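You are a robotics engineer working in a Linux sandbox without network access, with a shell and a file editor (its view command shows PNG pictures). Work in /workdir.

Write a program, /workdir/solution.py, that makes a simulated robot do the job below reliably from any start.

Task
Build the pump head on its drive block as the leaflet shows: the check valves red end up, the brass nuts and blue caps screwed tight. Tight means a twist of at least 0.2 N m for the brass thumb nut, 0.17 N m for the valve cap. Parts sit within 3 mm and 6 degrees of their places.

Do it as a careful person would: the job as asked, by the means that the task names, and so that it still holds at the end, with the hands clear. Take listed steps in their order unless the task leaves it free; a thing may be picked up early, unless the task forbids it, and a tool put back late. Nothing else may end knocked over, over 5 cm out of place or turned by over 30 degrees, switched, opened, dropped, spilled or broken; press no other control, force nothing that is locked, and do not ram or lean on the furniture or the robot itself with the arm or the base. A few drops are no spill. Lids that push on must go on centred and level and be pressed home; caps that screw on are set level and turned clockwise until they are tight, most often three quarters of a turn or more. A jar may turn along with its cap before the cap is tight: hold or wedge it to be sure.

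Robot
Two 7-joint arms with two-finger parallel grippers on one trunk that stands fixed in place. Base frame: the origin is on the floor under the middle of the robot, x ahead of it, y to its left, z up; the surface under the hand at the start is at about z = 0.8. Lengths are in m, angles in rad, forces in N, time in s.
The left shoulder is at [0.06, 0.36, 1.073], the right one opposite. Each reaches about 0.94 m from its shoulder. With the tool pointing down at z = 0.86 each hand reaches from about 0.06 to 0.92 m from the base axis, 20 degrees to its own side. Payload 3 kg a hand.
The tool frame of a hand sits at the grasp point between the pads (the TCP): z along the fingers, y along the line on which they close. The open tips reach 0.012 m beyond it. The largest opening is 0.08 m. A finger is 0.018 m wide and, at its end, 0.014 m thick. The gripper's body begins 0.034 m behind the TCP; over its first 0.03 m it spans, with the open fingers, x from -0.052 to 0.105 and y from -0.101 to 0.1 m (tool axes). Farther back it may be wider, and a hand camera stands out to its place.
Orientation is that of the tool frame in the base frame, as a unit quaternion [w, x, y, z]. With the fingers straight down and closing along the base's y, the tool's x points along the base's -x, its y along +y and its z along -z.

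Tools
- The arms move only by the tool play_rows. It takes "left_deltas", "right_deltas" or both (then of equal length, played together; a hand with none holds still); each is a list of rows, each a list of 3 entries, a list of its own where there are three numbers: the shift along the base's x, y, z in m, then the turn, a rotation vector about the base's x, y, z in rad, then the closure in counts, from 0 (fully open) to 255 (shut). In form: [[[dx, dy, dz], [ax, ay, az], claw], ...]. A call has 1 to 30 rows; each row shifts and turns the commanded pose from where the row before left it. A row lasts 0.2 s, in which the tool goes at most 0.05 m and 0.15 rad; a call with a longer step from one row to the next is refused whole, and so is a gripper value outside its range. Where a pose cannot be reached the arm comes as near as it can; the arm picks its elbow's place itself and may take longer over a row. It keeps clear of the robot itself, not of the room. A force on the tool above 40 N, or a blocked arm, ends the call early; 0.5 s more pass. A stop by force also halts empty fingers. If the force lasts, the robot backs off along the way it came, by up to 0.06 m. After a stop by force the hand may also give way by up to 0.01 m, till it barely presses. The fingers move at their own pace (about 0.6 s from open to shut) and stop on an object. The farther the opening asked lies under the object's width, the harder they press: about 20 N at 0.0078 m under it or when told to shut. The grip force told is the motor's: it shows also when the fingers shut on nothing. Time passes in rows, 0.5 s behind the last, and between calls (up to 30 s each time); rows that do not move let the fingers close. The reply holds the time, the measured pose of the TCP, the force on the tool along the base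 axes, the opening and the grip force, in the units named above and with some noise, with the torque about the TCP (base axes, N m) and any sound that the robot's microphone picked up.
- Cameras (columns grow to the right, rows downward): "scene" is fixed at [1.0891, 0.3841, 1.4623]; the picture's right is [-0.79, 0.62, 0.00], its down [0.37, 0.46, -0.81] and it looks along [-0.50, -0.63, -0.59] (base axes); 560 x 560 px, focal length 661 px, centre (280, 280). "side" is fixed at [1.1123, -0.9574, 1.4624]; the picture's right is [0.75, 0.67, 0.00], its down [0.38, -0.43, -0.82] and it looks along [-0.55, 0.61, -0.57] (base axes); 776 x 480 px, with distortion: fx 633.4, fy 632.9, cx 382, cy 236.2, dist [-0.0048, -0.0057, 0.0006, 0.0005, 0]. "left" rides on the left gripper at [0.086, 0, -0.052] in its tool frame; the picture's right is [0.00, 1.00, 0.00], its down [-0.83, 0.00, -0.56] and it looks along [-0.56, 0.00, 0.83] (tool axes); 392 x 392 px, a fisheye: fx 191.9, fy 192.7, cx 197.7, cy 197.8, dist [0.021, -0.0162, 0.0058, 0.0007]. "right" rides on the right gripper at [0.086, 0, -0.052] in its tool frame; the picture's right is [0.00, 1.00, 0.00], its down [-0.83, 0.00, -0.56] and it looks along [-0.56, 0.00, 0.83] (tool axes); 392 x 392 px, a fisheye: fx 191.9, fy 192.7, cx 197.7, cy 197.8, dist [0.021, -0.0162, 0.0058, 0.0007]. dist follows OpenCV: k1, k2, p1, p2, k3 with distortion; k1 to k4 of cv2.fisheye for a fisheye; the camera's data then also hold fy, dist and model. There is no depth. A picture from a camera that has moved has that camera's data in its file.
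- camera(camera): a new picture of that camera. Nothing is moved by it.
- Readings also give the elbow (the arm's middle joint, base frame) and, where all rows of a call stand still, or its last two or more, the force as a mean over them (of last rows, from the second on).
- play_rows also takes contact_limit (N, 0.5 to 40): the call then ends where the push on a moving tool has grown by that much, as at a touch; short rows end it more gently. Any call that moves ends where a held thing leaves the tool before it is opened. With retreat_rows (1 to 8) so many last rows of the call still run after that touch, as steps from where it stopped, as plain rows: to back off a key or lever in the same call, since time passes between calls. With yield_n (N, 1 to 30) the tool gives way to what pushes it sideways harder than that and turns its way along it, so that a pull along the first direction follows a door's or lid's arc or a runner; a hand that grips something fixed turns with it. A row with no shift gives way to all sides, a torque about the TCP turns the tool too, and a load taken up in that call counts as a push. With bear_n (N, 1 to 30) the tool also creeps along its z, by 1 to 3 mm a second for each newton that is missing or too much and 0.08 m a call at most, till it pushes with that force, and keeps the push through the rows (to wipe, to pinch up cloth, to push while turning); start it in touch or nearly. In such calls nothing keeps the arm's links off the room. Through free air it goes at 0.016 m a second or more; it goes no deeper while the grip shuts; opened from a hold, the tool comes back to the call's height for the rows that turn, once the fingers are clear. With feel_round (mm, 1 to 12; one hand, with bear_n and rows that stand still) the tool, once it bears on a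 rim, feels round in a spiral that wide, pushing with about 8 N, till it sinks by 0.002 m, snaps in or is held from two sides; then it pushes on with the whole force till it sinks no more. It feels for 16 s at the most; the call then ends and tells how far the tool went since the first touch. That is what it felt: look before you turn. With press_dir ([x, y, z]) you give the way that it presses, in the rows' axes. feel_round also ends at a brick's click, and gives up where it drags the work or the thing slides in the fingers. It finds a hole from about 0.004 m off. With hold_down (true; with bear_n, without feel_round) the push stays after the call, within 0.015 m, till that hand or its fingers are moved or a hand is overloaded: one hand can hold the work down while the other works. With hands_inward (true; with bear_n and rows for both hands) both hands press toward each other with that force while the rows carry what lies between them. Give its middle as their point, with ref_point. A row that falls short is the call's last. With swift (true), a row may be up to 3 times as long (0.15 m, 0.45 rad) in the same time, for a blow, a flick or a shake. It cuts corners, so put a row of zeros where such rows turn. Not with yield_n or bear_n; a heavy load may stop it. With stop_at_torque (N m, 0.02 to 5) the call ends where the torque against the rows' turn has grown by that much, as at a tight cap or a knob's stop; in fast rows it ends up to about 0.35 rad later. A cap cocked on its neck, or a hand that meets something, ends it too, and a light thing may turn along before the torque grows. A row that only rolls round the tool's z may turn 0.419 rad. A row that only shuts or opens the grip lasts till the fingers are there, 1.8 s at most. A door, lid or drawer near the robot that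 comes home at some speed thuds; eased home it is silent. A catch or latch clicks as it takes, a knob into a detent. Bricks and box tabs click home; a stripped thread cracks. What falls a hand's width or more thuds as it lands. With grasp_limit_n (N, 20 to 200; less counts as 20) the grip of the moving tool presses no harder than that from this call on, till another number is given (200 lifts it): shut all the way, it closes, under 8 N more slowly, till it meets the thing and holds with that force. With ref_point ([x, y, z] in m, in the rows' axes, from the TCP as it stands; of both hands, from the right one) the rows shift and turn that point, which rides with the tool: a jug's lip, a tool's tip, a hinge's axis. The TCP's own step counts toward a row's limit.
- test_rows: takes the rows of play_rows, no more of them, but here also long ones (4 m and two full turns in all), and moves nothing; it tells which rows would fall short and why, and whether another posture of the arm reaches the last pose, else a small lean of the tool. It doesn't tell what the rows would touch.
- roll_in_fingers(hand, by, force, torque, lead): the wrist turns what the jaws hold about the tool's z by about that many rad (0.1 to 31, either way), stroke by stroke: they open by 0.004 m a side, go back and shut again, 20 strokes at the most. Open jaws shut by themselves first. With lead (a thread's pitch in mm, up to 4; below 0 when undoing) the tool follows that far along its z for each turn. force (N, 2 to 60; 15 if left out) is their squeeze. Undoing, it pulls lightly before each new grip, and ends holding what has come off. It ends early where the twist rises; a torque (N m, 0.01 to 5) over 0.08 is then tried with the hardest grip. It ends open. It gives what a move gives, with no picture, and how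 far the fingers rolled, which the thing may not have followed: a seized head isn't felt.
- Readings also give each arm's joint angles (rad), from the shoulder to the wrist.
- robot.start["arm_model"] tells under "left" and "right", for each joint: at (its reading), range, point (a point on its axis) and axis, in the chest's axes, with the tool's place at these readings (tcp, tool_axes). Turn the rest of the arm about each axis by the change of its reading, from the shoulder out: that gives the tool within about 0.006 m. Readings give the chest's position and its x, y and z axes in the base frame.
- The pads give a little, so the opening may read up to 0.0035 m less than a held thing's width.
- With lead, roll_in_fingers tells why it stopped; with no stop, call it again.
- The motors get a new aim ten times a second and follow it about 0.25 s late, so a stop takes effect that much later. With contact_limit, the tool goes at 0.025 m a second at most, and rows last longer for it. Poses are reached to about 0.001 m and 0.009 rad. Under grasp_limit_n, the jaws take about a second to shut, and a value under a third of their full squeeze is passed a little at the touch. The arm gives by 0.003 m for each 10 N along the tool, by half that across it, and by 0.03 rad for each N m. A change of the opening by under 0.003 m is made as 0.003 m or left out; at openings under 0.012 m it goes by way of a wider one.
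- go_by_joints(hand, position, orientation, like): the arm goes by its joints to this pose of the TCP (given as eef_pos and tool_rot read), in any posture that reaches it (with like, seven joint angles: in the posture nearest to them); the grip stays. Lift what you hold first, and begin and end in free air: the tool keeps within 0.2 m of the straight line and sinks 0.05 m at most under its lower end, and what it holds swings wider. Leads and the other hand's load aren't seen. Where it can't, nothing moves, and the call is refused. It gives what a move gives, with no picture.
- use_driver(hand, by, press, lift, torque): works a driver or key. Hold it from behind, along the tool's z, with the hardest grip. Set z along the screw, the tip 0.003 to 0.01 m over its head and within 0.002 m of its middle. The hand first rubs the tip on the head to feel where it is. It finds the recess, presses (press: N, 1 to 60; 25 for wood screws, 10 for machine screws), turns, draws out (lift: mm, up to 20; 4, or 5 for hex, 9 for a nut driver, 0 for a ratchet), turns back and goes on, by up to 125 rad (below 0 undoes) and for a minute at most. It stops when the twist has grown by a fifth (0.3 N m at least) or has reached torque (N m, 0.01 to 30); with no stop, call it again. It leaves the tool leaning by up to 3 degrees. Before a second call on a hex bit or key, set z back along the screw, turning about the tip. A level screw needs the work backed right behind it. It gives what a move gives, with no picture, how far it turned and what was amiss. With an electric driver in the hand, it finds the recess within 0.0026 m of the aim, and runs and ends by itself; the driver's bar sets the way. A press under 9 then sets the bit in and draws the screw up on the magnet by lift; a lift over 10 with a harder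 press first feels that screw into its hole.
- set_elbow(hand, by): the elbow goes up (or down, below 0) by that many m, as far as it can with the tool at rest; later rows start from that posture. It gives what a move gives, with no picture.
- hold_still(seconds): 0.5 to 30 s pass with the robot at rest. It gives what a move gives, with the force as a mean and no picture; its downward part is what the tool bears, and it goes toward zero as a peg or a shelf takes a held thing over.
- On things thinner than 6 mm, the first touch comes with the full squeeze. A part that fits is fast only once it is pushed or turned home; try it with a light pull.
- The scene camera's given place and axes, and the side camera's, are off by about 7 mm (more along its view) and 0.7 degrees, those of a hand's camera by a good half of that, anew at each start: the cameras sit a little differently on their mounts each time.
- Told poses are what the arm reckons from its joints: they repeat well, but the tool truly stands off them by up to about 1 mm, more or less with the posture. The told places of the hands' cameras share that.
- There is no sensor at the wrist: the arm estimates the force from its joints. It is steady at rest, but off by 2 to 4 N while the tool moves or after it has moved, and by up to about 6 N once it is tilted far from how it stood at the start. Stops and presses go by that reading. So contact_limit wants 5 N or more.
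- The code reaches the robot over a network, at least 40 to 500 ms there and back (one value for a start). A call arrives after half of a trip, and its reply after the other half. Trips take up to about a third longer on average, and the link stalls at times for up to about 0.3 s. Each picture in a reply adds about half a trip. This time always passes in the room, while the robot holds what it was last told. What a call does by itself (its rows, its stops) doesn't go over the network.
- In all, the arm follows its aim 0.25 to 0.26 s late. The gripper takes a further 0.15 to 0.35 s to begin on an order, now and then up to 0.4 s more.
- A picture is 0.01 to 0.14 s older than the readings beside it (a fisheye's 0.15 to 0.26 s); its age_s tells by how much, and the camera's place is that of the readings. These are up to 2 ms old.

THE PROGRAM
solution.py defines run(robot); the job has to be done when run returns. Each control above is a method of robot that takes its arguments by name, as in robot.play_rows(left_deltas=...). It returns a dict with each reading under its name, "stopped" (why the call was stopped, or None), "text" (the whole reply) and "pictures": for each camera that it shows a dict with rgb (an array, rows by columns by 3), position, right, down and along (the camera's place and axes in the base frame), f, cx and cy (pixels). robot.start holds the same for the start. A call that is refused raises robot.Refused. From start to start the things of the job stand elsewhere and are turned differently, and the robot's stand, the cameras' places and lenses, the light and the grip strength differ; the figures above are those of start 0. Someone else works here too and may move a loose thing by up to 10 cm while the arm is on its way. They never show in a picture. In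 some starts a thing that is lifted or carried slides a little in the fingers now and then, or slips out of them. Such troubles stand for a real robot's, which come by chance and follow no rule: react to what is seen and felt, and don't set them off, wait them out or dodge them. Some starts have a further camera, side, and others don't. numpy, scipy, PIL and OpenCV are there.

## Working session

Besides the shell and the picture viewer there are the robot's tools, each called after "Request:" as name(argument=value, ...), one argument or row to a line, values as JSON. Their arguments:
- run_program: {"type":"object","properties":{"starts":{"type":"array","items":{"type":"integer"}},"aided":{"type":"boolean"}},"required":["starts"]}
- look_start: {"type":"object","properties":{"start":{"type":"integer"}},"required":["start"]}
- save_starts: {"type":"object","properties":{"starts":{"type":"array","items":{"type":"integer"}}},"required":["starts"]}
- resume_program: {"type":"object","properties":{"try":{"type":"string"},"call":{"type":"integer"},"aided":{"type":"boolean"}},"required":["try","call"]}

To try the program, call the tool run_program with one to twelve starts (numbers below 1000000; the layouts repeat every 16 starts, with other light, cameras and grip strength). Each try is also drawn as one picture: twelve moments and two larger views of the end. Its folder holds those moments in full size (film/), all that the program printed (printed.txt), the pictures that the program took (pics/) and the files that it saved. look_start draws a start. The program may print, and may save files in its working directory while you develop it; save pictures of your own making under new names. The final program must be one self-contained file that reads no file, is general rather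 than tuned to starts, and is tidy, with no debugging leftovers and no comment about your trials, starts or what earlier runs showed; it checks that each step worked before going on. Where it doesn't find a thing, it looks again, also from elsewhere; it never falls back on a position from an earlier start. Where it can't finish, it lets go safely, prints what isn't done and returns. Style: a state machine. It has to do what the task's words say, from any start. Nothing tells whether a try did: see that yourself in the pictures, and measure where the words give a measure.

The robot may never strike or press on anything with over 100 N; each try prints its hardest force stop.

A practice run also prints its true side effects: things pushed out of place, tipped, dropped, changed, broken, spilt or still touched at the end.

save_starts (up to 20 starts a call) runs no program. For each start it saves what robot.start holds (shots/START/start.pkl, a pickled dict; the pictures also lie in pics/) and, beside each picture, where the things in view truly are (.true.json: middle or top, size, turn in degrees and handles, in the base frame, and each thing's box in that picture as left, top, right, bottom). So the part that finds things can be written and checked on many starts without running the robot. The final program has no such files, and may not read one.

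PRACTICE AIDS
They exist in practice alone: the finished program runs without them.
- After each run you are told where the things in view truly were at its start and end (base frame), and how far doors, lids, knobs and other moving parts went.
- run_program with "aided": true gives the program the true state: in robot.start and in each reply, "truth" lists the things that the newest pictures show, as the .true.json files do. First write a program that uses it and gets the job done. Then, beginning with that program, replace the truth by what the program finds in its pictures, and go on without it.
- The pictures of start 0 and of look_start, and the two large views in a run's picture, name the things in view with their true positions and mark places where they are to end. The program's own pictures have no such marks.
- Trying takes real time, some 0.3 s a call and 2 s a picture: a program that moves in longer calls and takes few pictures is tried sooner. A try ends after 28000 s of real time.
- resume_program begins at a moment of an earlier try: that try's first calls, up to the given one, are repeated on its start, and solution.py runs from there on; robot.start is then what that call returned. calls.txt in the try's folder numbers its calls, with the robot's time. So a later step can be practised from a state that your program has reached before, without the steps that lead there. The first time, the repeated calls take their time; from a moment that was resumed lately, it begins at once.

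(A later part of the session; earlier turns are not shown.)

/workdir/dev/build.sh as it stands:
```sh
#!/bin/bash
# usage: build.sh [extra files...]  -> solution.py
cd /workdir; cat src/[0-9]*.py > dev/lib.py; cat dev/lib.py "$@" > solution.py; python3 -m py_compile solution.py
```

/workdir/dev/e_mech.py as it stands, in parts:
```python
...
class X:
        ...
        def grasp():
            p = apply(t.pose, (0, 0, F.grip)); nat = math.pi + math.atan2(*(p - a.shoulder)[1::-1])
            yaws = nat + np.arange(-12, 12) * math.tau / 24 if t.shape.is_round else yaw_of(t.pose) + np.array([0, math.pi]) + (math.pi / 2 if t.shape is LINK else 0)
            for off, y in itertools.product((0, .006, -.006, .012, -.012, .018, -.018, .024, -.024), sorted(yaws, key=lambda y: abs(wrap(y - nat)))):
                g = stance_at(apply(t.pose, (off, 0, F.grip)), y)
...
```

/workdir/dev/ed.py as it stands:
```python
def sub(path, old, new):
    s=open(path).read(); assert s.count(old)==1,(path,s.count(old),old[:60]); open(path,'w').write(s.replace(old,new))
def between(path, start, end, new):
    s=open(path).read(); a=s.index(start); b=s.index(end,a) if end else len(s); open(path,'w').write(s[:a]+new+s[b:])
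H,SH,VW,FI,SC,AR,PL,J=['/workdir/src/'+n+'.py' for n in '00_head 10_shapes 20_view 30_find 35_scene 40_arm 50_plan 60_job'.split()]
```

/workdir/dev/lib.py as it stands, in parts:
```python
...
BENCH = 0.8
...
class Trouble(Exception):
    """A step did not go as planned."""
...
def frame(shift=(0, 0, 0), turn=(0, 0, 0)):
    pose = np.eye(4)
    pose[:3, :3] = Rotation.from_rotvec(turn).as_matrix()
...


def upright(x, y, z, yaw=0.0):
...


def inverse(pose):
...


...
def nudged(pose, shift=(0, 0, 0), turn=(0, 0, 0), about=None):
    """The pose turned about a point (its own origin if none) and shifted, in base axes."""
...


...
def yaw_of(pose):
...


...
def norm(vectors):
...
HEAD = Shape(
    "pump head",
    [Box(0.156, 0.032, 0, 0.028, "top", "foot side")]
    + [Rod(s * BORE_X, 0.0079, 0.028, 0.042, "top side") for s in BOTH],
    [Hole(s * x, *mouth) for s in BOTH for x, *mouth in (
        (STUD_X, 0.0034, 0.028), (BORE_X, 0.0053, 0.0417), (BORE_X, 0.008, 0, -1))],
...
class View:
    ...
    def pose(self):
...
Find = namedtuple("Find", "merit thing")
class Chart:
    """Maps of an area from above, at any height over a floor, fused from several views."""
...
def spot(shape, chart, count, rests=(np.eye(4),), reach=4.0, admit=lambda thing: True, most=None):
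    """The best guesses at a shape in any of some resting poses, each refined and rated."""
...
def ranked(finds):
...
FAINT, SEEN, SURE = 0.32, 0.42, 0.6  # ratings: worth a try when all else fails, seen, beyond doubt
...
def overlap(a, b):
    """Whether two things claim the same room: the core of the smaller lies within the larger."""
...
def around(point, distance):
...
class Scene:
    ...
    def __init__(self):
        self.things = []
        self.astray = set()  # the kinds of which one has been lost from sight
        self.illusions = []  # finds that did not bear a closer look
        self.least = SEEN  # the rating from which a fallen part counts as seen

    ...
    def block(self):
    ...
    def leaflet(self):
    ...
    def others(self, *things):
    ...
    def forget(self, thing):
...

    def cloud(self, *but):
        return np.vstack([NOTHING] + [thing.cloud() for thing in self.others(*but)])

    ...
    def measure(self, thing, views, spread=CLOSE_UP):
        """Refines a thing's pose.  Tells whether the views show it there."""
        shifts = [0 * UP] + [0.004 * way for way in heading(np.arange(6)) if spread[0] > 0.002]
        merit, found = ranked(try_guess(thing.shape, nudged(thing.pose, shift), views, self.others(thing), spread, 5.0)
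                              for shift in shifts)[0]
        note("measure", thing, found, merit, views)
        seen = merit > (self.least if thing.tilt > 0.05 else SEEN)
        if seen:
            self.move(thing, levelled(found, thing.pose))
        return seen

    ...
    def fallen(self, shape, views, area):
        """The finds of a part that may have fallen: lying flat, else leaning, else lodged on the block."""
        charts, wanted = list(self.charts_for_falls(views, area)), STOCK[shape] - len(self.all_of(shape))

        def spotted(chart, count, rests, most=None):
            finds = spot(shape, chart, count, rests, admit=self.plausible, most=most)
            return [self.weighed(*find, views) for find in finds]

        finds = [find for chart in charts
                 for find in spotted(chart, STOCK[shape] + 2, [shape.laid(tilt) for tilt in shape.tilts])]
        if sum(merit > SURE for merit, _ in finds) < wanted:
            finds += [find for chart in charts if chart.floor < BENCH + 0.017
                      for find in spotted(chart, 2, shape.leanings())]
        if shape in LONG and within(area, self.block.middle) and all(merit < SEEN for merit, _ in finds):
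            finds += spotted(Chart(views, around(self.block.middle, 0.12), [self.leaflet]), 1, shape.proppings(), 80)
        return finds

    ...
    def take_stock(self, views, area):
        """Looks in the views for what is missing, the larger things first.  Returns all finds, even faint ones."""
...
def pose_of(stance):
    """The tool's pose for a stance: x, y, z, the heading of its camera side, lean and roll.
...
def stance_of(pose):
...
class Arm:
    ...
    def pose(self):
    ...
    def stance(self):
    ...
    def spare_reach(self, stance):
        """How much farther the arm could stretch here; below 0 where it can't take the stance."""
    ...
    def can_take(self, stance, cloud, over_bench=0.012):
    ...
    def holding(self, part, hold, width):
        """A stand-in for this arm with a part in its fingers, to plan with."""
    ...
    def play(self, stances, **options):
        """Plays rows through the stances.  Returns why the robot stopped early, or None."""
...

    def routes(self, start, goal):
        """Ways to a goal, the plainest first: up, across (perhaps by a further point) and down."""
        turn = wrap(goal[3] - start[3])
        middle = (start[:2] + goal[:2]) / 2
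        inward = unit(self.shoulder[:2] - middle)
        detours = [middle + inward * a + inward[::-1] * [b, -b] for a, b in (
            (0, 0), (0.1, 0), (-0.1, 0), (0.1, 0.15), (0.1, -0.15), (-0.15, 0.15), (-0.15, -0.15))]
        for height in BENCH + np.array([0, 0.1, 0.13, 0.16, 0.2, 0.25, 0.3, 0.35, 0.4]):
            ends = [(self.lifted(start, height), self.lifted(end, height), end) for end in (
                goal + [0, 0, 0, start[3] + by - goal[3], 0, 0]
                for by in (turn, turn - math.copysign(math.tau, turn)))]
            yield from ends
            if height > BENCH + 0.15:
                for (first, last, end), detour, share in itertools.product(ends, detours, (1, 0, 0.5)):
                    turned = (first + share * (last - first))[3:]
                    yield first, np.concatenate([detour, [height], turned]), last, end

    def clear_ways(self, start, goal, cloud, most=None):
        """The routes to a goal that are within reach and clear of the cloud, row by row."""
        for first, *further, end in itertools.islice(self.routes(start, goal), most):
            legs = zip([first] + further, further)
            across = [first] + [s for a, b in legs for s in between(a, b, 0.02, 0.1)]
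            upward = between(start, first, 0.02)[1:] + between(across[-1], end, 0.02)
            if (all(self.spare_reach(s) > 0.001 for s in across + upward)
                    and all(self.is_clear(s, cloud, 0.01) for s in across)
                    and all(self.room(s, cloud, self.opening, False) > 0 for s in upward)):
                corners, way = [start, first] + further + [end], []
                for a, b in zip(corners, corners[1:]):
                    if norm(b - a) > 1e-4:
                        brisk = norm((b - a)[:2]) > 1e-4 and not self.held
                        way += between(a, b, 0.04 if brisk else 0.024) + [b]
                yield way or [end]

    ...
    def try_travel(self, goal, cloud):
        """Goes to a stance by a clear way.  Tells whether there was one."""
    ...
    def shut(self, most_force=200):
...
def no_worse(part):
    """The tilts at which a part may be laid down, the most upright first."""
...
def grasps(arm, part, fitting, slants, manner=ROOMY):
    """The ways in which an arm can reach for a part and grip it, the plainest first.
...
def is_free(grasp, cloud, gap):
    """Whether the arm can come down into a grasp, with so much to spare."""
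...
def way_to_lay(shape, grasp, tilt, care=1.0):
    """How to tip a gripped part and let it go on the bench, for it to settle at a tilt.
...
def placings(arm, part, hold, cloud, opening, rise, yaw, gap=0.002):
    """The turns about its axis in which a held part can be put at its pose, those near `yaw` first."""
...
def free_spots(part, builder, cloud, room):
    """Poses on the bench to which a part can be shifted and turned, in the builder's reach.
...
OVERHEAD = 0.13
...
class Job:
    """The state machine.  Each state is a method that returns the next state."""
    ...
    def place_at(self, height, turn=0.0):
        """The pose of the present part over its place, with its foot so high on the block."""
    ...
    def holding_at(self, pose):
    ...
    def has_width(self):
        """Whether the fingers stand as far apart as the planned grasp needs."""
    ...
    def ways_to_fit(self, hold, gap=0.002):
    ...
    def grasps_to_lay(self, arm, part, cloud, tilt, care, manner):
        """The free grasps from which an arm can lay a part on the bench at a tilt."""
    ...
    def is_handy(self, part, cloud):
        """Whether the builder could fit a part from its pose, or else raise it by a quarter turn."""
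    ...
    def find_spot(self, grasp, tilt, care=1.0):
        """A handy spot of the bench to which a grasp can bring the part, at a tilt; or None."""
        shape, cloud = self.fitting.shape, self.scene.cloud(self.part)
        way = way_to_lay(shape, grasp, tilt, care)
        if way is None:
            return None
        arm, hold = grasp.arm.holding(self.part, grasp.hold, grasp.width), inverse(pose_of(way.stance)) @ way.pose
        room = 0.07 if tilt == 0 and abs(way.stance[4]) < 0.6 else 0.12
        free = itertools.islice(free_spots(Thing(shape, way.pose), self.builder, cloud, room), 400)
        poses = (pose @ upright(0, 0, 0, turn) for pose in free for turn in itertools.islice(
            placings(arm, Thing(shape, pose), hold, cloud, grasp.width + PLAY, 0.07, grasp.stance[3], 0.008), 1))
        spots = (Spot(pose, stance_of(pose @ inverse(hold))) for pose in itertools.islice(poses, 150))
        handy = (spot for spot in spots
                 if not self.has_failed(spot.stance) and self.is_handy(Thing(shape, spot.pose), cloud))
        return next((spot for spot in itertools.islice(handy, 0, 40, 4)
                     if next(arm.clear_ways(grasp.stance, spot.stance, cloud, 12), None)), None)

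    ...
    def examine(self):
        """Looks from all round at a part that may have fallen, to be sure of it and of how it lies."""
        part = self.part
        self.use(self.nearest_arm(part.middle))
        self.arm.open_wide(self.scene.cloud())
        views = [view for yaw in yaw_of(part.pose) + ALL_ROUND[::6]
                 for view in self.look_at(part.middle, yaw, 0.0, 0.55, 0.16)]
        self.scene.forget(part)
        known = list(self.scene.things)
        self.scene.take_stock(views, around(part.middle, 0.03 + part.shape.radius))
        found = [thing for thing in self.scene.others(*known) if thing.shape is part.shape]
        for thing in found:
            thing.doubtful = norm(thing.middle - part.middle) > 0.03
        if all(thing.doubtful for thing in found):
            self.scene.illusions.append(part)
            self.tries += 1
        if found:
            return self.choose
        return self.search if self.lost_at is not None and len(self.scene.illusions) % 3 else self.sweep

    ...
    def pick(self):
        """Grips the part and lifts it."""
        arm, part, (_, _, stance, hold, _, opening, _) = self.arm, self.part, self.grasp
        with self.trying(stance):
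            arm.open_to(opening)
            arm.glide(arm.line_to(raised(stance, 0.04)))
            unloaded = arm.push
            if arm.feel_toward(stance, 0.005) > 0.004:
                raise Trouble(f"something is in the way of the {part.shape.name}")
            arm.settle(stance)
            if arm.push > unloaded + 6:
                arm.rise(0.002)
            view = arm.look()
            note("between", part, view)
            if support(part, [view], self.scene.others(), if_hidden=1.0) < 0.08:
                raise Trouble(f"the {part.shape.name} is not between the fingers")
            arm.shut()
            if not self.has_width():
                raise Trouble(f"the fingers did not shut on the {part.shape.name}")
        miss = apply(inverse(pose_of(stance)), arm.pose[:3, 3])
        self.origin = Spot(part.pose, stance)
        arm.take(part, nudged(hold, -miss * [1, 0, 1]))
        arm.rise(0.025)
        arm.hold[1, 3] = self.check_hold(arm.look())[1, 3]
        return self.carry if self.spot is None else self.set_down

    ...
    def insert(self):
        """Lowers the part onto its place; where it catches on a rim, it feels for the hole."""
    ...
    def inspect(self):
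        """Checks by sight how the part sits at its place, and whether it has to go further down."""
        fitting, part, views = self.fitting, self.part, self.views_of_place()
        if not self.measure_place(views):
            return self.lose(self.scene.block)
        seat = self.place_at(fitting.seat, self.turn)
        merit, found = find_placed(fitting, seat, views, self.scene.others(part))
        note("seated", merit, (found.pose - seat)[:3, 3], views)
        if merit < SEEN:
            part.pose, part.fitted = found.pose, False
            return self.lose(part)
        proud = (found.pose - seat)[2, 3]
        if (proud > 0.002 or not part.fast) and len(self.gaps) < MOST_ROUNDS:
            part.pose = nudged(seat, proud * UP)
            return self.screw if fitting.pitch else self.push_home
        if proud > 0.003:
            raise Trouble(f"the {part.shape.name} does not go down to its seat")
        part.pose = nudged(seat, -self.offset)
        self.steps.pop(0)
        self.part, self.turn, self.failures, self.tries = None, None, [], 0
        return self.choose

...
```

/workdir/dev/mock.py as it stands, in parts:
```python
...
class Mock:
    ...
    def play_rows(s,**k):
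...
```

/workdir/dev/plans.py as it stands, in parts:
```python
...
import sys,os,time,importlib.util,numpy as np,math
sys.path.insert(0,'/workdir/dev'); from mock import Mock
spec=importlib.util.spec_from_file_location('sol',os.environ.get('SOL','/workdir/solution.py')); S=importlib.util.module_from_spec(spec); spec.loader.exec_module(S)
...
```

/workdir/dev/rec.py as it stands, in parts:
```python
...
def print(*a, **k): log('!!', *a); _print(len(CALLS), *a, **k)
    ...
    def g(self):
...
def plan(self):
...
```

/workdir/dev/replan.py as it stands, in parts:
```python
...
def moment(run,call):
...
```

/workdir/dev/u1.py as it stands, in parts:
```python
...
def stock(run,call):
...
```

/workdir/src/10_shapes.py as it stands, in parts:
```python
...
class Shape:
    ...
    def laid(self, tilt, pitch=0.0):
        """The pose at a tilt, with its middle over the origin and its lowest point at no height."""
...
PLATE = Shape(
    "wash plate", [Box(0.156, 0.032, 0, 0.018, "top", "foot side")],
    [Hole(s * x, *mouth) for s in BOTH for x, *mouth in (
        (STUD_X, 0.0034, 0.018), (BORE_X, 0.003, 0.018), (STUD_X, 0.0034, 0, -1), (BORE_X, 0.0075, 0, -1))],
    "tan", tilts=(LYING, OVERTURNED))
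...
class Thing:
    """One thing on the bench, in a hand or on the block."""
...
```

View /workdir/v/a.png

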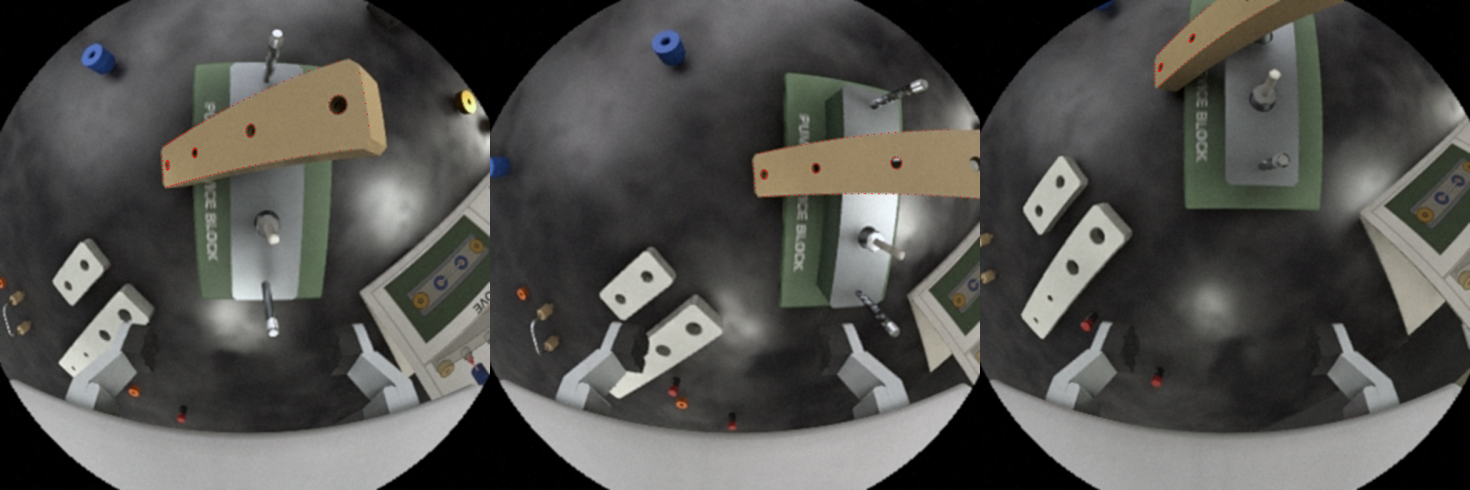

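```bash
cd /workdir; export OMP_NUM_THREADS=1; cat > /tmp/e3.py <<'E'
import sys; sys.path.insert(0,'/workdir/dev')
from ed import *
sub(SC,'''all(merit < SEEN for merit, _ in finds):''','''all(merit < SURE for merit, _ in finds):''')
sub(SC,'''        self.illusions = []  # finds that did not bear a closer look
''','''        self.illusions = []  # finds that did not bear a closer look, with what that made of them
''')
sub(SC,'''        seen = merit > (self.least if thing.tilt > 0.05 else SEEN)
''','''        seen = merit > (FAINT if thing.tilt > 0.05 else SEEN)
''')
sub(J,'''        self.scene.take_stock(views, around(part.middle, 0.03 + part.shape.radius))
        found = [thing for thing in self.scene.others(*known) if thing.shape is part.shape]
        for thing in found:
            thing.doubtful = norm(thing.middle - part.middle) > 0.03
        if all(thing.doubtful for thing in found):
            self.scene.illusions.append(part)
            self.tries += 1
''','''        finds = self.scene.take_stock(views, around(part.middle, 0.03 + part.shape.radius))
        found = [thing for thing in self.scene.others(*known) if thing.shape is part.shape]
        for thing in found:
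            thing.doubtful = norm(thing.middle - part.middle) > 0.03
        if all(thing.doubtful for thing in found):
            merits = [merit for merit, thing in finds if thing.shape is part.shape and overlap(thing, part)]
            self.scene.illusions.append(Find(max(merits, default=0.0), part))
            self.tries += 1
''')
sub(J,'''            arm.shut()
            if not self.has_width():
                raise Trouble(f"the fingers did not shut on the {part.shape.name}")
''','''            arm.shut()
            if not arm.grips:
                self.scene.dismiss(part)
            if not self.has_width():
                raise Trouble(f"the fingers did not shut on the {part.shape.name}")
''')
sub(J,'''        if way is None:
            raise Trouble(f"the {part.shape.name} cannot be drawn into the open")
''','''        if way is None:
            self.scene.dismiss(part)
            raise Trouble(f"the {part.shape.name} cannot be drawn into the open")
''')
sub(J,'''        self.part, self.turn, self.failures, self.tries = None, None, [], 0
''','''        self.part, self.turn, self.failures, self.scene.illusions, self.tries = None, None, [], [], 0
''')
sub(SC,'''    def cloud(self, *but):''','''    def dismiss(self, thing):
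        """Takes a fallen part for an illusion, till all else has been tried."""
        if thing.shape in self.astray and thing.tilt > 0.05:
            self.forget(thing)
            self.illusions.append(Find(FAINT + 0.01, thing))

    def cloud(self, *but):''')
E
python /tmp/e3.py; cat src/[0-9]*.py > dev/lib.py; cat dev/plans.py | head -40
```

```text
"""plans every part of a layout on its own, and the routes for it"""
import sys,os,time,importlib.util,numpy as np,math
sys.path.insert(0,'/workdir/dev'); from mock import Mock
spec=importlib.util.spec_from_file_location('sol',os.environ.get('SOL','/workdir/solution.py')); S=importlib.util.module_from_spec(spec); spec.loader.exec_module(S)
S.note=lambda *a:None
def setup(n):
    m=Mock(n%16); j=S.Job(m); j.scene.things=S.true_things([m.start['truth']]); j.arm=j.arms[0]
    if not j.scene.all_of(S.LEAFLET): j.scene.things.append(S.Thing(S.LEAFLET,S.upright(.974,.408,.8,-1.57)))
    j.builder=j.nearest_arm(j.scene.block.middle)
    return j
def plan_all(j,limit=99):
    out=[]
    while j.steps:
        j.part=None; j.choose(); t=time.time(); st=j.plan(); t=time.time()-t; g=j.grasp; p=j.part
        r=min(S.norm((p.middle-a.shoulder)[:2]) for a in j.arms); name=f"{p.shape.name.split()[-1]}({p.middle[0]:.2f},{p.middle[1]:.2f},r{r:.2f})"+(f' {t:.0f}s' if t>2 else '')
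        if st.__name__=='move_leaflet':
            L=j.scene.leaflet; j.leaflet_home=L.pose; arm=j.nearest_arm(L.middle)
            try: w=S.leaflet_way(arm,L,L.pose,S.ASIDE,j.scene.cloud(L)); out.append(f"LEAFLET for {name} {w[0].round(2)}")
            except S.Trouble as e: out.append(f'**{e}')
            L.pose=S.leaflet_track(L.pose,min(S.ASIDE,S.OUTERMOST-abs(L.pose[1,3]))); continue
        if st.__name__!='approach': out.append(f"**{name} {st.__name__}"+('(nospot)' if g else ''))
        elif j.spot is not None: out.append(f"{name} {g.arm.side[0]} l{g.stance[4]:.2f}"+(f" ROLL{g.stance[5]:.2f}" if g.stance[5] else '')+f"->({j.spot.pose[0,3]:.2f},{j.spot.pose[1,3]:.2f})")
        elif g.stance[4]: out.append(f"{name} direct l{g.stance[4]:.2f}")
        p.pose=j.place_at(j.fitting.seat); p.fitted=True; j.steps.pop(0)
    if j.leaflet_home is not None:
        L=j.scene.leaflet
        try: w=S.leaflet_way(j.nearest_arm(L.middle),L,j.leaflet_home,0,j.scene.cloud(L)); out.append(f"BACK {w[0].round(2)}")
        except S.Trouble as e: out.append(f'**back {e}')
    return out
if __name__=='__main__':
  for n in map(int,sys.argv[1:]):
    j=setup(n); t0=time.time(); out=plan_all(j)
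    print(n,f'{time.time()-t0:.0f}s','; '.join(out),flush=True)
```

```bash
cd /workdir; export OMP_NUM_THREADS=1; dev/build.sh dev/rec.py; cat > dev/w2.py <<'E'
import sys; sys.path.insert(0,'/workdir/dev')
from replan import *
import u1
j=moment('045_start157',162); St,V,sc=u1.stock('045_start157',198)
ch=u1.Chart(V,u1.around(sc.block.middle,.12),[sc.leaflet])
F=u1.ranked(u1.spot(u1.PLATE,ch,2,[u1.nudged(u1.PLATE.laid(0,.83),.008*u1.UP)],admit=sc.plausible)); print(F[0].merit,F[0].thing.middle,F[0].thing.pose,F[0].thing.floor)
p=j.part; p.pose=F[0].thing.pose; cloud=j.scene.cloud()
for arm in j.arms:
    for m in (S.ROOMY,S.SNUG,S.SKEW):
        G=list(S.grasps(arm,p,j.fitting,S.LEANING,m)); F=[g for g in G if S.is_free(g,cloud,m.gap)]
        print(arm.side,m.gap,len(G),'reach',sum(arm.spare_reach(g.stance)>0 for g in G),'free',len(F),'layable',[sum(S.way_to_lay(p.shape,g,t) is not None for g in F) for t in S.no_worse(p)],[g.stance for g in F[:2]])
t=time.time(); print(j.plan().__name__,time.time()-t,j.grasp.arm.side,j.grasp.stance,j.spot)
E
timeout 500 python dev/w2.py
```

```text
0.6005932816251582 [ 0.6318 -0.0839  0.8672] [[ 0.3192 -0.8368  0.4449  0.6278]
 [ 0.5912  0.5427  0.5966 -0.0893]
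 [-0.7407  0.0726  0.6679  0.8612]
 [ 0.      0.      0.      1.    ]] 0.8022906919247806
left 0.003 210 reach 203 free 82 layable [82] [array([ 0.6345, -0.0803,  0.8782,  4.137 ,  0.    ,  0.    ]), array([ 0.632 , -0.085 ,  0.8842,  4.137 ,  0.    ,  0.    ])]
left 0.0008 210 reach 203 free 102 layable [102] [array([ 0.6345, -0.0803,  0.8782,  4.137 ,  0.    ,  0.    ]), array([ 0.632 , -0.085 ,  0.8842,  4.137 ,  0.    ,  0.    ])]
left 0.0015 90 reach 78 free 28 layable [28] [array([ 0.6325, -0.0827,  0.8741,  1.0472, -0.2   ,  0.    ]), array([ 0.6328, -0.0829,  0.8741,  0.7854, -0.2   ,  0.    ])]
right 0.003 210 reach 101 free 27 layable [27] [array([ 0.6345, -0.0803,  0.8782,  4.137 ,  0.    ,  0.    ]), array([ 0.632 , -0.085 ,  0.8842,  4.137 ,  0.    ,  0.    ])]
right 0.0008 210 reach 101 free 36 layable [36] [array([ 0.6345, -0.0803,  0.8782,  4.137 ,  0.    ,  0.    ]), array([ 0.632 , -0.085 ,  0.8842,  4.137 ,  0.    ,  0.    ])]
right 0.0015 90 reach 54 free 15 layable [15] [array([ 0.6325, -0.0827,  0.8741,  4.1888,  0.2   ,  0.    ]), array([ 0.6328, -0.0829,  0.8741,  3.927 ,  0.2   ,  0.    ])]
move_leaflet 41.676727533340454 left [ 0.6325 -0.0827  0.8741  4.1888  0.2     0.    ] None
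```

```bash
cd /workdir; export OMP_NUM_THREADS=1; cat > dev/w3.py <<'E'
import sys,itertools; sys.path.insert(0,'/workdir/dev')
from replan import *
j=moment('045_start157',162); p=j.part
p.pose=S.frame((.6278,-.0893,.8612),S.Rotation.from_matrix([[.3192,-.8368,.4449],[.5912,.5427,.5966],[-.7407,.0726,.6679]]).as_rotvec())
cloud=j.scene.cloud(); j.handy={}; print(j.builder.side,j.scene.block.middle,S.yaw_of(j.scene.block.pose),j.scene.leaflet.middle)
for arm in j.arms:
  for g in itertools.islice(j.grasps_to_lay(arm,p,cloud,0.,.4,S.ROOMY),2):
    way=S.way_to_lay(p.shape,g,0.,.4); c=j.scene.cloud(p); print(arm.side,g.stance,way.stance)
    a,hold=arm.holding(p,g.hold,g.width),S.inverse(S.pose_of(way.stance))@way.pose
    free=list(itertools.islice(S.free_spots(S.Thing(p.shape,way.pose),j.builder,c,.07),400))
    poses=[pose@S.upright(0,0,0,t) for pose in free for t in itertools.islice(S.placings(a,S.Thing(p.shape,pose),hold,c,g.width+S.PLAY,.07,g.stance[3],.008),1)][:150]
    handy=[q for q in poses if j.is_handy(S.Thing(p.shape,q),c)]
    print(len(free),len(poses),len(handy),[next(a.clear_ways(g.stance,S.stance_of(q@S.inverse(hold)),c,12),None) is not None for q in handy[:40:4]],[next(a.clear_ways(g.stance,S.stance_of(q@S.inverse(hold)),c,None),None) is not None for q in handy[:8:4]])
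E
timeout 500 python dev/w3.py
```

```text
right [ 0.601 -0.087  0.853] 2.4881509245369244 [ 0.369 -0.314  0.932]
left [ 0.634 -0.08   0.878  4.137  0.     0.   ] [ 0.336 -0.541  0.833 -2.146 -0.673  0.   ]
400 0 0 [] []
left [ 0.632 -0.085  0.884  4.137  0.     0.   ] [ 0.332 -0.547  0.834 -2.146 -0.673  0.   ]
400 0 0 [] []
right [ 0.634 -0.08   0.878  4.137  0.     0.   ] [ 0.336 -0.541  0.833 -2.146 -0.673  0.   ]
400 150 143 [False, False, False, False, False, False, False, False, False, False] [True, True]
right [ 0.632 -0.085  0.884  4.137  0.     0.   ] [ 0.332 -0.547  0.834 -2.146 -0.673  0.   ]
400 150 145 [False, False, False, False, False, False, False, False, False, False] [True, True]
```

```bash
cd /workdir; export OMP_NUM_THREADS=1; cat > /tmp/e4.py <<'E'
import sys; sys.path.insert(0,'/workdir/dev')
from ed import *
sub(AR,'''    def routes(self, start, goal):
        """Ways to a goal, the plainest first: up, across (perhaps by a further point) and down."""''','''    def routes(self, start, goal, straight):
        """Ways to a goal, the plainest first: up, across (`straight`, or by a further point too) and down."""''')
sub(AR,'''            if height > BENCH + 0.15:
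''','''            if height > BENCH + 0.15 and not straight:
''')
sub(AR,'''    def clear_ways(self, start, goal, cloud, most=None):''','''    def clear_ways(self, start, goal, cloud, straight=False):''')
sub(AR,'''in itertools.islice(self.routes(start, goal), most):''','''in self.routes(start, goal, straight):''')
sub(J,'''spot.stance, cloud, 12), None)''','''spot.stance, cloud, straight=True), None)''')
E
python /tmp/e4.py; dev/build.sh dev/rec.py; timeout 500 python dev/w2.py | tail -1; cat dev/dropper.py; cat dev/atplace.py
```

```text
       [ 0.    ,  0.    ,  0.    ,  1.    ]]), stance=array([ 0.557 , -0.6015,  0.833 , -2.6698, -0.6734,  0.    ]))

# practice only: lets each kind of part fall once, and checks that it is found and stood up again
_rng = np.random.default_rng()
DROP = dict(done=False, t=0)
KINDS = globals().get('KINDS') or [PISTON, PISTON, PLATE, SEAL, HEAD, NUT, VALVE, CAP, LINK]
FULL = globals().get('FULL', False)
_init, _carry, _approach, _choose, _loose = Job.__init__, Job.carry, Job.approach, Job.choose, Job.loose_parts
def __init__(self, robot):
    _init(self, robot)
    if not FULL: self.steps = [(f, f.places[0]) for k in KINDS for f in FITTINGS if f.shape is k]
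def _let_fall(self):
    arm, cloud = self.arm, self.scene.cloud()
    start, goal = arm.stance, self.scene.block.middle
    hard = not FULL and self.part.shape in (PLATE, HEAD, SEAL, NUT, CAP, LINK)
    for k in range(200):
        t = _rng.uniform(0.0, 1.0 if FULL else 0.7)
        xy = start[:2] + t * (goal - start[:3])[:2]
        lean, roll = (_rng.uniform(0.7, 1.3), 0.0) if hard and k < 150 else (start[4], 0.0)
        if hard and self.part.shape in (PLATE, HEAD, LINK) and k < 150: lean, roll = 0.0, _rng.choice([-1, 1]) * _rng.uniform(0.8, 1.3)
        stance = stance_at((*xy, BENCH + _rng.uniform(0.09, 0.15) + 0.03 * FULL), start[3] + (_rng.uniform(-3, 3) if hard else 0), lean, roll)
        if arm.can_take(stance, cloud) and arm.try_travel(stance, cloud): break
    log('DROPPING', self.part, arm.stance)
    rows = lambda claw: {f"{arm.side}_deltas": [[[0, 0, 0], [0, 0, 0], claw]]}
    self.robot.play_rows(**rows(int(255 * (1 - min(0.08, arm.opening + 0.012) / 0.08))))
    self.robot.play_rows(**rows(255))
    DROP.update(done=True, t=self.arms[0].readings['time_s'], step=len(self.steps))
    arm.play([arm.stance])
def carry(self):
    if DROP.get('step') != len(self.steps):
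        DROP.update(done=False, step=len(self.steps))
        if not FULL or _rng.uniform() < FULL: _let_fall(self)
    return _carry(self)
def _next(self, verdict):
    print('VERDICT', self.steps[0][0].shape.name, verdict, f"{self.arms[0].readings['time_s'] - DROP['t']:.0f}s", 'tries', self.tries, _truth_of(self.part) if self.part else '')
    self.steps.pop(0); self.tries = 0; DROP.update(done=False)
    if self.part and (STOCK[self.part.shape] > 1 or verdict != 'ok'): self.part.skip = True
    self.part = None
    return self.choose
def approach(self):
    state = _approach(self)
    if not FULL and DROP['done'] and self.spot is None and state.__name__ == 'pick':
        return _next(self, 'ok')
    return state
def choose(self):
    if not FULL and self.steps and self.tries > 11 and not self.arm.held:
        for p in self.loose_parts(): p.skip = True
        return _next(self, 'FAILED')
    return _choose(self)
_pick = Job.pick
def pick(self):
    if not DROP['done']: DROP['rest'] = [p for p in self.scene.all_of(self.part.shape) if p is not self.part]
    return _pick(self)
def loose_parts(self):
    return [p for p in _loose(self) if not getattr(p, 'skip', False) and not (DROP['done'] and not FULL and p in DROP['rest'])]
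Job.__init__, Job.carry, Job.approach, Job.choose, Job.loose_parts, Job.pick = __init__, carry, approach, choose, loose_parts, pick


# practice only: lets go of each kind of part once, just as it enters its place
_insert, _done = Job.insert, set()
def insert(self):
    f = self.fitting
    if f.shape in _done: return _insert(self)
    _done.add(f.shape)
    over = self.holding_at(self.place_at(f.entry + 0.004, self.turn))
    self.arm.feel_toward(over, 0.005); self.arm.settle(over)
    self.arm.feel_toward(self.holding_at(self.place_at(f.entry - 0.002, self.turn)), 0.003)
    print('DROPPING', f.shape.name)
    self.arm.open_to(f.width + 0.009)
    return _insert(self)
Job.insert = insert
```

```bash
cd /workdir; export OMP_NUM_THREADS=1; cat > dev/onblock.py <<'E'

# practice only: lets the plate and the head fall onto the block, twice each, and ends after the head
_rng = np.random.default_rng()
_drops = {PLATE: 2, HEAD: 2}
_init, _carry = Job.__init__, Job.carry
def __init__(self, robot):
    _init(self, robot); self.steps = self.steps[:6]
def carry(self):
    shape, arm = self.fitting.shape, self.arm
    if _drops.get(shape):
        _drops[shape] -= 1
        self.turn = next(self.ways_to_fit(arm.hold, 0.0), None) or 0.0
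        for k in range(100):
            stance = self.holding_at(self.place_at(OVERHEAD + 0.005, self.turn)) + [*_rng.uniform(-0.035, 0.035, 2), 0, _rng.uniform(-1.0, 1.0), 0, 0]
            if arm.can_take(stance, self.scene.cloud()) and arm.try_travel(stance, self.scene.cloud()): break
        print('DROPPING', shape.name, 'tries', self.tries); self.tries = 0
        rows = lambda claw: {f"{arm.side}_deltas": [[[0, 0, 0], [0, 0, 0], claw]]}
        self.robot.play_rows(**rows(int(255 * (1 - min(0.08, arm.opening + 0.012) / 0.08))))
        self.robot.play_rows(**rows(255))
        arm.play([arm.stance])
    return _carry(self)
Job.__init__, Job.carry = __init__, carry
MOST_TRIES = 14
E
dev/build.sh dev/rec.py dev/onblock.py; cp dev/lib.py /tmp/lib_f8.py; (nohup python dev/f8.py 'piston|seal|nut|valve|cap' > /tmp/f8a.log 2>&1 &)
```

```text
(no output)
```

Request:
run_program(
  starts=[157,144,146,153],
  aided=true,
)

```text
start 157: the program ran to its end; ended at 1840 s after 1063 calls; force stops 0; side effects: none; picture: runs/046_start157/film.png
truly, at the start (base frame, m): pump drive block middle [0.601, -0.089, 0.852], turned 142.0 degrees; wash plate middle [0.705, -0.243, 0.809], turned 9.0 degrees; pump head middle [0.675, -0.368, 0.821], turned 90.0 degrees; piston middle [0.587, 0.089, 0.839], turned 94.0 degrees; piston seal middle [0.74, 0.267, 0.804], turned 23.0 degrees; check valve middle [0.534, 0.172, 0.812], turned 151.0 degrees; piston middle [0.584, 0.134, 0.839], turned 94.0 degrees; piston seal middle [0.499, 0.197, 0.804], turned 176.0 degrees; check valve middle [0.437, 0.163, 0.812], turned 50.0 degrees; link capillary middle [0.683, 0.256, 0.823], turned -51.0 degrees; brass thumb nut middle [0.505, -0.381, 0.808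], turned 52.0 degrees; valve cap middle [0.791, -0.048, 0.813], turned 158.0 degrees; brass thumb nut middle [0.552, -0.33, 0.808], turned 2.0 degrees; valve cap middle [0.865, 0.169, 0.813], turned 152.0 degrees; leaflet middle [0.365, -0.315, 0.933], turned 90.0 degrees; piston holder middle [0.582, 0.164, 0.81], turned 94.0 degrees
truly, at the end (base frame, m): pump drive block middle [0.6, -0.089, 0.852], turned 142.0 degrees; wash plate middle [0.601, -0.09, 0.859], turned -38.0 degrees; pump head middle [0.6, -0.089, 0.889], turned -38.0 degrees; piston middle [0.62, -0.104, 0.859], turned 108.0 degrees; piston seal middle [0.58, -0.074, 0.873], turned 26.0 degrees; check valve middle [0.534, 0.172, 0.812], turned 151.0 degrees; piston middle [0.58, -0.074, 0.859], turned 91.0 degrees; piston seal middle [0.62, -0.104, 0.873], turned 128.0 degrees; check valve middle [0.437, 0.163, 0.812], turned 50.0 degrees; link capillary middle [0.683, 0.256, 0.823], turned -51.0 degrees; brass thumb nut middle [0.505, -0.381, 0.808], turned 52.0 degrees; valve cap middle [0.791, -0.048, 0.813], turned 158.0 degrees; brass thumb nut middle [0.552, -0.33, 0.808], turned 2.0 degrees; valve cap middle [0.865, 0.169, 0.813], turned 152.0 degrees; leaflet middle [0.365, -0.315, 0.933], turned 90.0 degrees
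184 DROPPING wash plate tries 0
184 carry: the wash plate has left the fingers
283 DROPPING wash plate tries 3
283 carry: the wash plate has left the fingers
506 DROPPING pump head tries 0
506 carry: the pump head has left the fingers
556 the pump head has slid in the fingers
571 the pump head is not where it was
614 DROPPING pump head tries 3
614 carry: the pump head has left the fingers
663 set_down: the right arm has no clear way
679 the pump head is not where it was
740 done: all parts are seated, and the nuts and caps took their twist

start 144: the program ran to its end; ended at 1457 s after 1060 calls; force stops 0; side effects: pump cap0 on the floor; picture: runs/046_start144/film.png
truly, at the start (base frame, m): pump drive block middle [0.619, -0.279, 0.852], turned 94.0 degrees; wash plate middle [0.785, -0.438, 0.809], turned -46.0 degrees; pump head middle [0.604, -0.436, 0.821], turned 10.0 degrees; piston middle [0.595, -0.059, 0.839], turned 89.0 degrees; piston seal middle [0.702, 0.066, 0.804], turned -74.0 degrees; check valve middle [0.745, -0.029, 0.812], turned -171.0 degrees; piston middle [0.595, -0.014, 0.839], turned 89.0 degrees; piston seal middle [0.447, -0.086, 0.804], turned -173.0 degrees; check valve middle [0.464, 0.067, 0.812], turned -112.0 degrees; link capillary middle [0.48, -0.117, 0.823], turned -107.0 degrees; brass thumb nut middle [0.68, -0.01, 0.808], turned -44.0 degrees; valve cap middle [0.731, -0.246, 0.813], turned -17.0 degrees; brass thumb nut middle [0.52, -0.225, 0.808], turned -12.0 degrees; valve cap middle [0.803, -0.079, 0.813], turned -148.0 degrees; piston holder middle [0.596, 0.016, 0.81], turned 89.0 degrees; leaflet middle [0.395, -0.581, 0.933], turned 86.0 degrees
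truly, at the end (base frame, m): pump drive block middle [0.619, -0.279, 0.852], turned 94.0 degrees; wash plate middle [0.619, -0.279, 0.859], turned 94.0 degrees; pump head middle [0.619, -0.278, 0.889], turned 94.0 degrees; piston middle [0.62, -0.304, 0.859], turned 61.0 degrees; piston seal middle [0.617, -0.254, 0.873], turned -94.0 degrees; check valve middle [0.745, -0.029, 0.812], turned -171.0 degrees; piston middle [0.617, -0.254, 0.859], turned 59.0 degrees; piston seal middle [0.62, -0.304, 0.873], turned 116.0 degrees; check valve middle [0.464, 0.067, 0.812], turned -112.0 degrees; link capillary middle [0.48, -0.117, 0.823], turned -107.0 degrees; brass thumb nut middle [0.68, -0.01, 0.808], turned -44.0 degrees; valve cap middle [1.306, -0.342, 0.012], turned -129.0 degrees; brass thumb nut middle [0.329, -0.1, 0.808], turned -147.0 degrees; valve cap middle [0.803, -0.079, 0.813], turned -148.0 degrees; leaflet middle [0.395, -0.581, 0.933], turned 86.0 degrees
173 pick: something is in the way of the wash plate
211 DROPPING wash plate tries 1
211 carry: the wash plate has left the fingers
260 set_down: the right arm did not get through (out of reach)
305 DROPPING wash plate tries 3
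305 carry: the wash plate has left the fingers
481 DROPPING pump head tries 0
481 carry: the pump head has left the fingers
500 no pump head is known
579 set_down: the pump head has left the fingers
616 DROPPING pump head tries 6
616 carry: the pump head has left the fingers
661 set_down: the pump head has left the fingers
750 done: all parts are seated, and the nuts and caps took their twist

start 146: the program ran to its end; ended at 1563 s after 1123 calls; force stops 0; side effects: pump head was dropped, not set down; pump wash was dropped, not set down; picture: runs/046_start146/film.png
truly, at the start (base frame, m): pump drive block middle [0.662, -0.306, 0.852], turned 89.0 degrees; wash plate middle [0.944, -0.438, 0.809], turned 89.0 degrees; pump head middle [0.614, -0.616, 0.821], turned -66.0 degrees; piston middle [0.552, -0.127, 0.839], turned 97.0 degrees; piston seal middle [0.575, -0.273, 0.804], turned 159.0 degrees; check valve middle [0.79, -0.197, 0.812], turned -168.0 degrees; piston middle [0.546, -0.083, 0.839], turned 97.0 degrees; piston seal middle [0.751, -0.029, 0.804], turned 46.0 degrees; check valve middle [0.613, 0.044, 0.812], turned 151.0 degrees; link capillary middle [0.599, 0.134, 0.823], turned 13.0 degrees; brass thumb nut middle [0.767, -0.368, 0.808], turned 124.0 degrees; valve cap middle [0.816, -0.131, 0.813], turned -144.0 degrees; brass thumb nut middle [0.582, -0.451, 0.808], turned 131.0 degrees; valve cap middle [0.78, -0.444, 0.813], turned -106.0 degrees; leaflet middle [0.421, -0.482, 0.933], turned 89.0 degrees; piston holder middle [0.542, -0.053, 0.81], turned 97.0 degrees
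truly, at the end (base frame, m): pump drive block middle [0.662, -0.306, 0.852], turned 89.0 degrees; wash plate middle [0.661, -0.306, 0.859], turned 89.0 degrees; pump head middle [0.662, -0.306, 0.889], turned 89.0 degrees; piston middle [0.661, -0.331, 0.859], turned 77.0 degrees; piston seal middle [0.662, -0.28, 0.873], turned 170.0 degrees; check valve middle [0.79, -0.197, 0.812], turned -168.0 degrees; piston middle [0.662, -0.281, 0.859], turned 78.0 degrees; piston seal middle [0.661, -0.331, 0.873], turned -39.0 degrees; check valve middle [0.613, 0.044, 0.812], turned 151.0 degrees; link capillary middle [0.599, 0.134, 0.823], turned 13.0 degrees; brass thumb nut middle [0.838, -0.426, 0.808], turned -12.0 degrees; valve cap middle [0.816, -0.131, 0.813], turned -144.0 degrees; brass thumb nut middle [0.575, -0.456, 0.808], turned 135.0 degrees; valve cap middle [0.78, -0.444, 0.813], turned -106.0 degrees; leaflet middle [0.423, -0.483, 0.933], turned 89.0 degrees
256 DROPPING wash plate tries 4
256 carry: the wash plate has left the fingers
353 DROPPING wash plate tries 3
353 carry: the wash plate has left the fingers
422 set_down: the right arm did not get through (out of reach)
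627 DROPPING pump head tries 0
627 carry: the pump head has left the fingers
671 the pump head has slid in the fingers
686 the pump head is not where it was
722 DROPPING pump head tries 3
722 carry: the pump head has left the fingers
776 approach: the right arm has no clear way
862 done: all parts are seated, and the nuts and caps took their twist

start 153: the program ran to its end; ended at 585 s after 367 calls; force stops 0; side effects: none; picture: runs/046_start153/film.png
truly, at the start (base frame, m): pump drive block middle [0.713, -0.225, 0.852], turned -116.0 degrees; wash plate middle [0.592, -0.464, 0.809], turned -97.0 degrees; pump head middle [0.66, -0.54, 0.821], turned 84.0 degrees; piston middle [0.606, -0.048, 0.839], turned 95.0 degrees; piston seal middle [0.538, -0.057, 0.804], turned 29.0 degrees; check valve middle [0.662, -0.401, 0.812], turned -114.0 degrees; piston middle [0.602, -0.003, 0.839], turned 95.0 degrees; piston seal middle [0.849, 0.141, 0.804], turned -74.0 degrees; check valve middle [0.874, 0.016, 0.812], turned -29.0 degrees; link capillary middle [0.694, 0.069, 0.823], turned -15.0 degrees; brass thumb nut middle [0.919, -0.185, 0.808], turned 53.0 degrees; valve cap middle [0.563, -0.101, 0.813], turned -13.0 degrees; brass thumb nut middle [0.562, -0.213, 0.808], turned -74.0 degrees; valve cap middle [0.519, -0.008, 0.813], turned -78.0 degrees; leaflet middle [0.428, -0.428, 0.933], turned 90.0 degrees; piston holder middle [0.6, 0.026, 0.81], turned 95.0 degrees
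truly, at the end (base frame, m): pump drive block middle [0.713, -0.225, 0.852], turned -116.0 degrees; wash plate middle [0.441, 0.301, 0.878], turned 159.0 degrees; pump head middle [0.66, -0.54, 0.821], turned 84.0 degrees; piston middle [0.701, -0.247, 0.859], turned 75.0 degrees; piston seal middle [0.538, -0.057, 0.804], turned 29.0 degrees; check valve middle [0.662, -0.401, 0.812], turned -114.0 degrees; piston middle [0.724, -0.203, 0.859], turned 76.0 degrees; piston seal middle [0.849, 0.141, 0.804], turned -74.0 degrees; check valve middle [0.874, 0.016, 0.812], turned -29.0 degrees; link capillary middle [0.694, 0.069, 0.823], turned -15.0 degrees; brass thumb nut middle [0.919, -0.185, 0.808], turned 53.0 degrees; valve cap middle [0.563, -0.101, 0.813], turned -13.0 degrees; brass thumb nut middle [0.562, -0.213, 0.808], turned -74.0 degrees; valve cap middle [0.519, -0.008, 0.813], turned -78.0 degrees; piston holder middle [0.6, 0.026, 0.81], turned 95.0 degrees
207 DROPPING wash plate tries 1
207 carry: the wash plate has left the fingers
260 set_down: the right arm did not get through (out of reach)
261 recover: the right arm did not get through (out of reach)
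262 recover: the right arm did not get through (out of reach)
263 recover: the right arm did not get through (out of reach)
264 recover: the right arm did not get through (out of reach)
265 recover: the right arm did not get through (out of reach)
266 recover: the right arm did not get through (out of reach)
267 recover: the right arm did not get through (out of reach)
268 recover: the right arm did not get through (out of reach)
269 recover: the right arm did not get through (out of reach)
270 recover: the right arm did not get through (out of reach)
271 recover: the right arm did not get through (out of reach)
272 recover: the right arm did not get through (out of reach)
273 recover: the right arm did not get through (out of reach)
274 abandon: the right arm did not get through (out of reach)
275 recover: the right arm did not get through (out of reach)
276 recover: the right arm did not get through (out of reach)
277 recover: the right arm did not get through (out of reach)
278 recover: the right arm did not get through (out of reach)
279 recover: the right arm did not get through (out of reach)
280 recover: the right arm did not get through (out of reach)
281 finish: the right arm did not get through (out of reach)
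281 not done: a wash plate is not fitted; a piston seal is not fitted; a piston seal is not fitted; a pump head is not fitted
```

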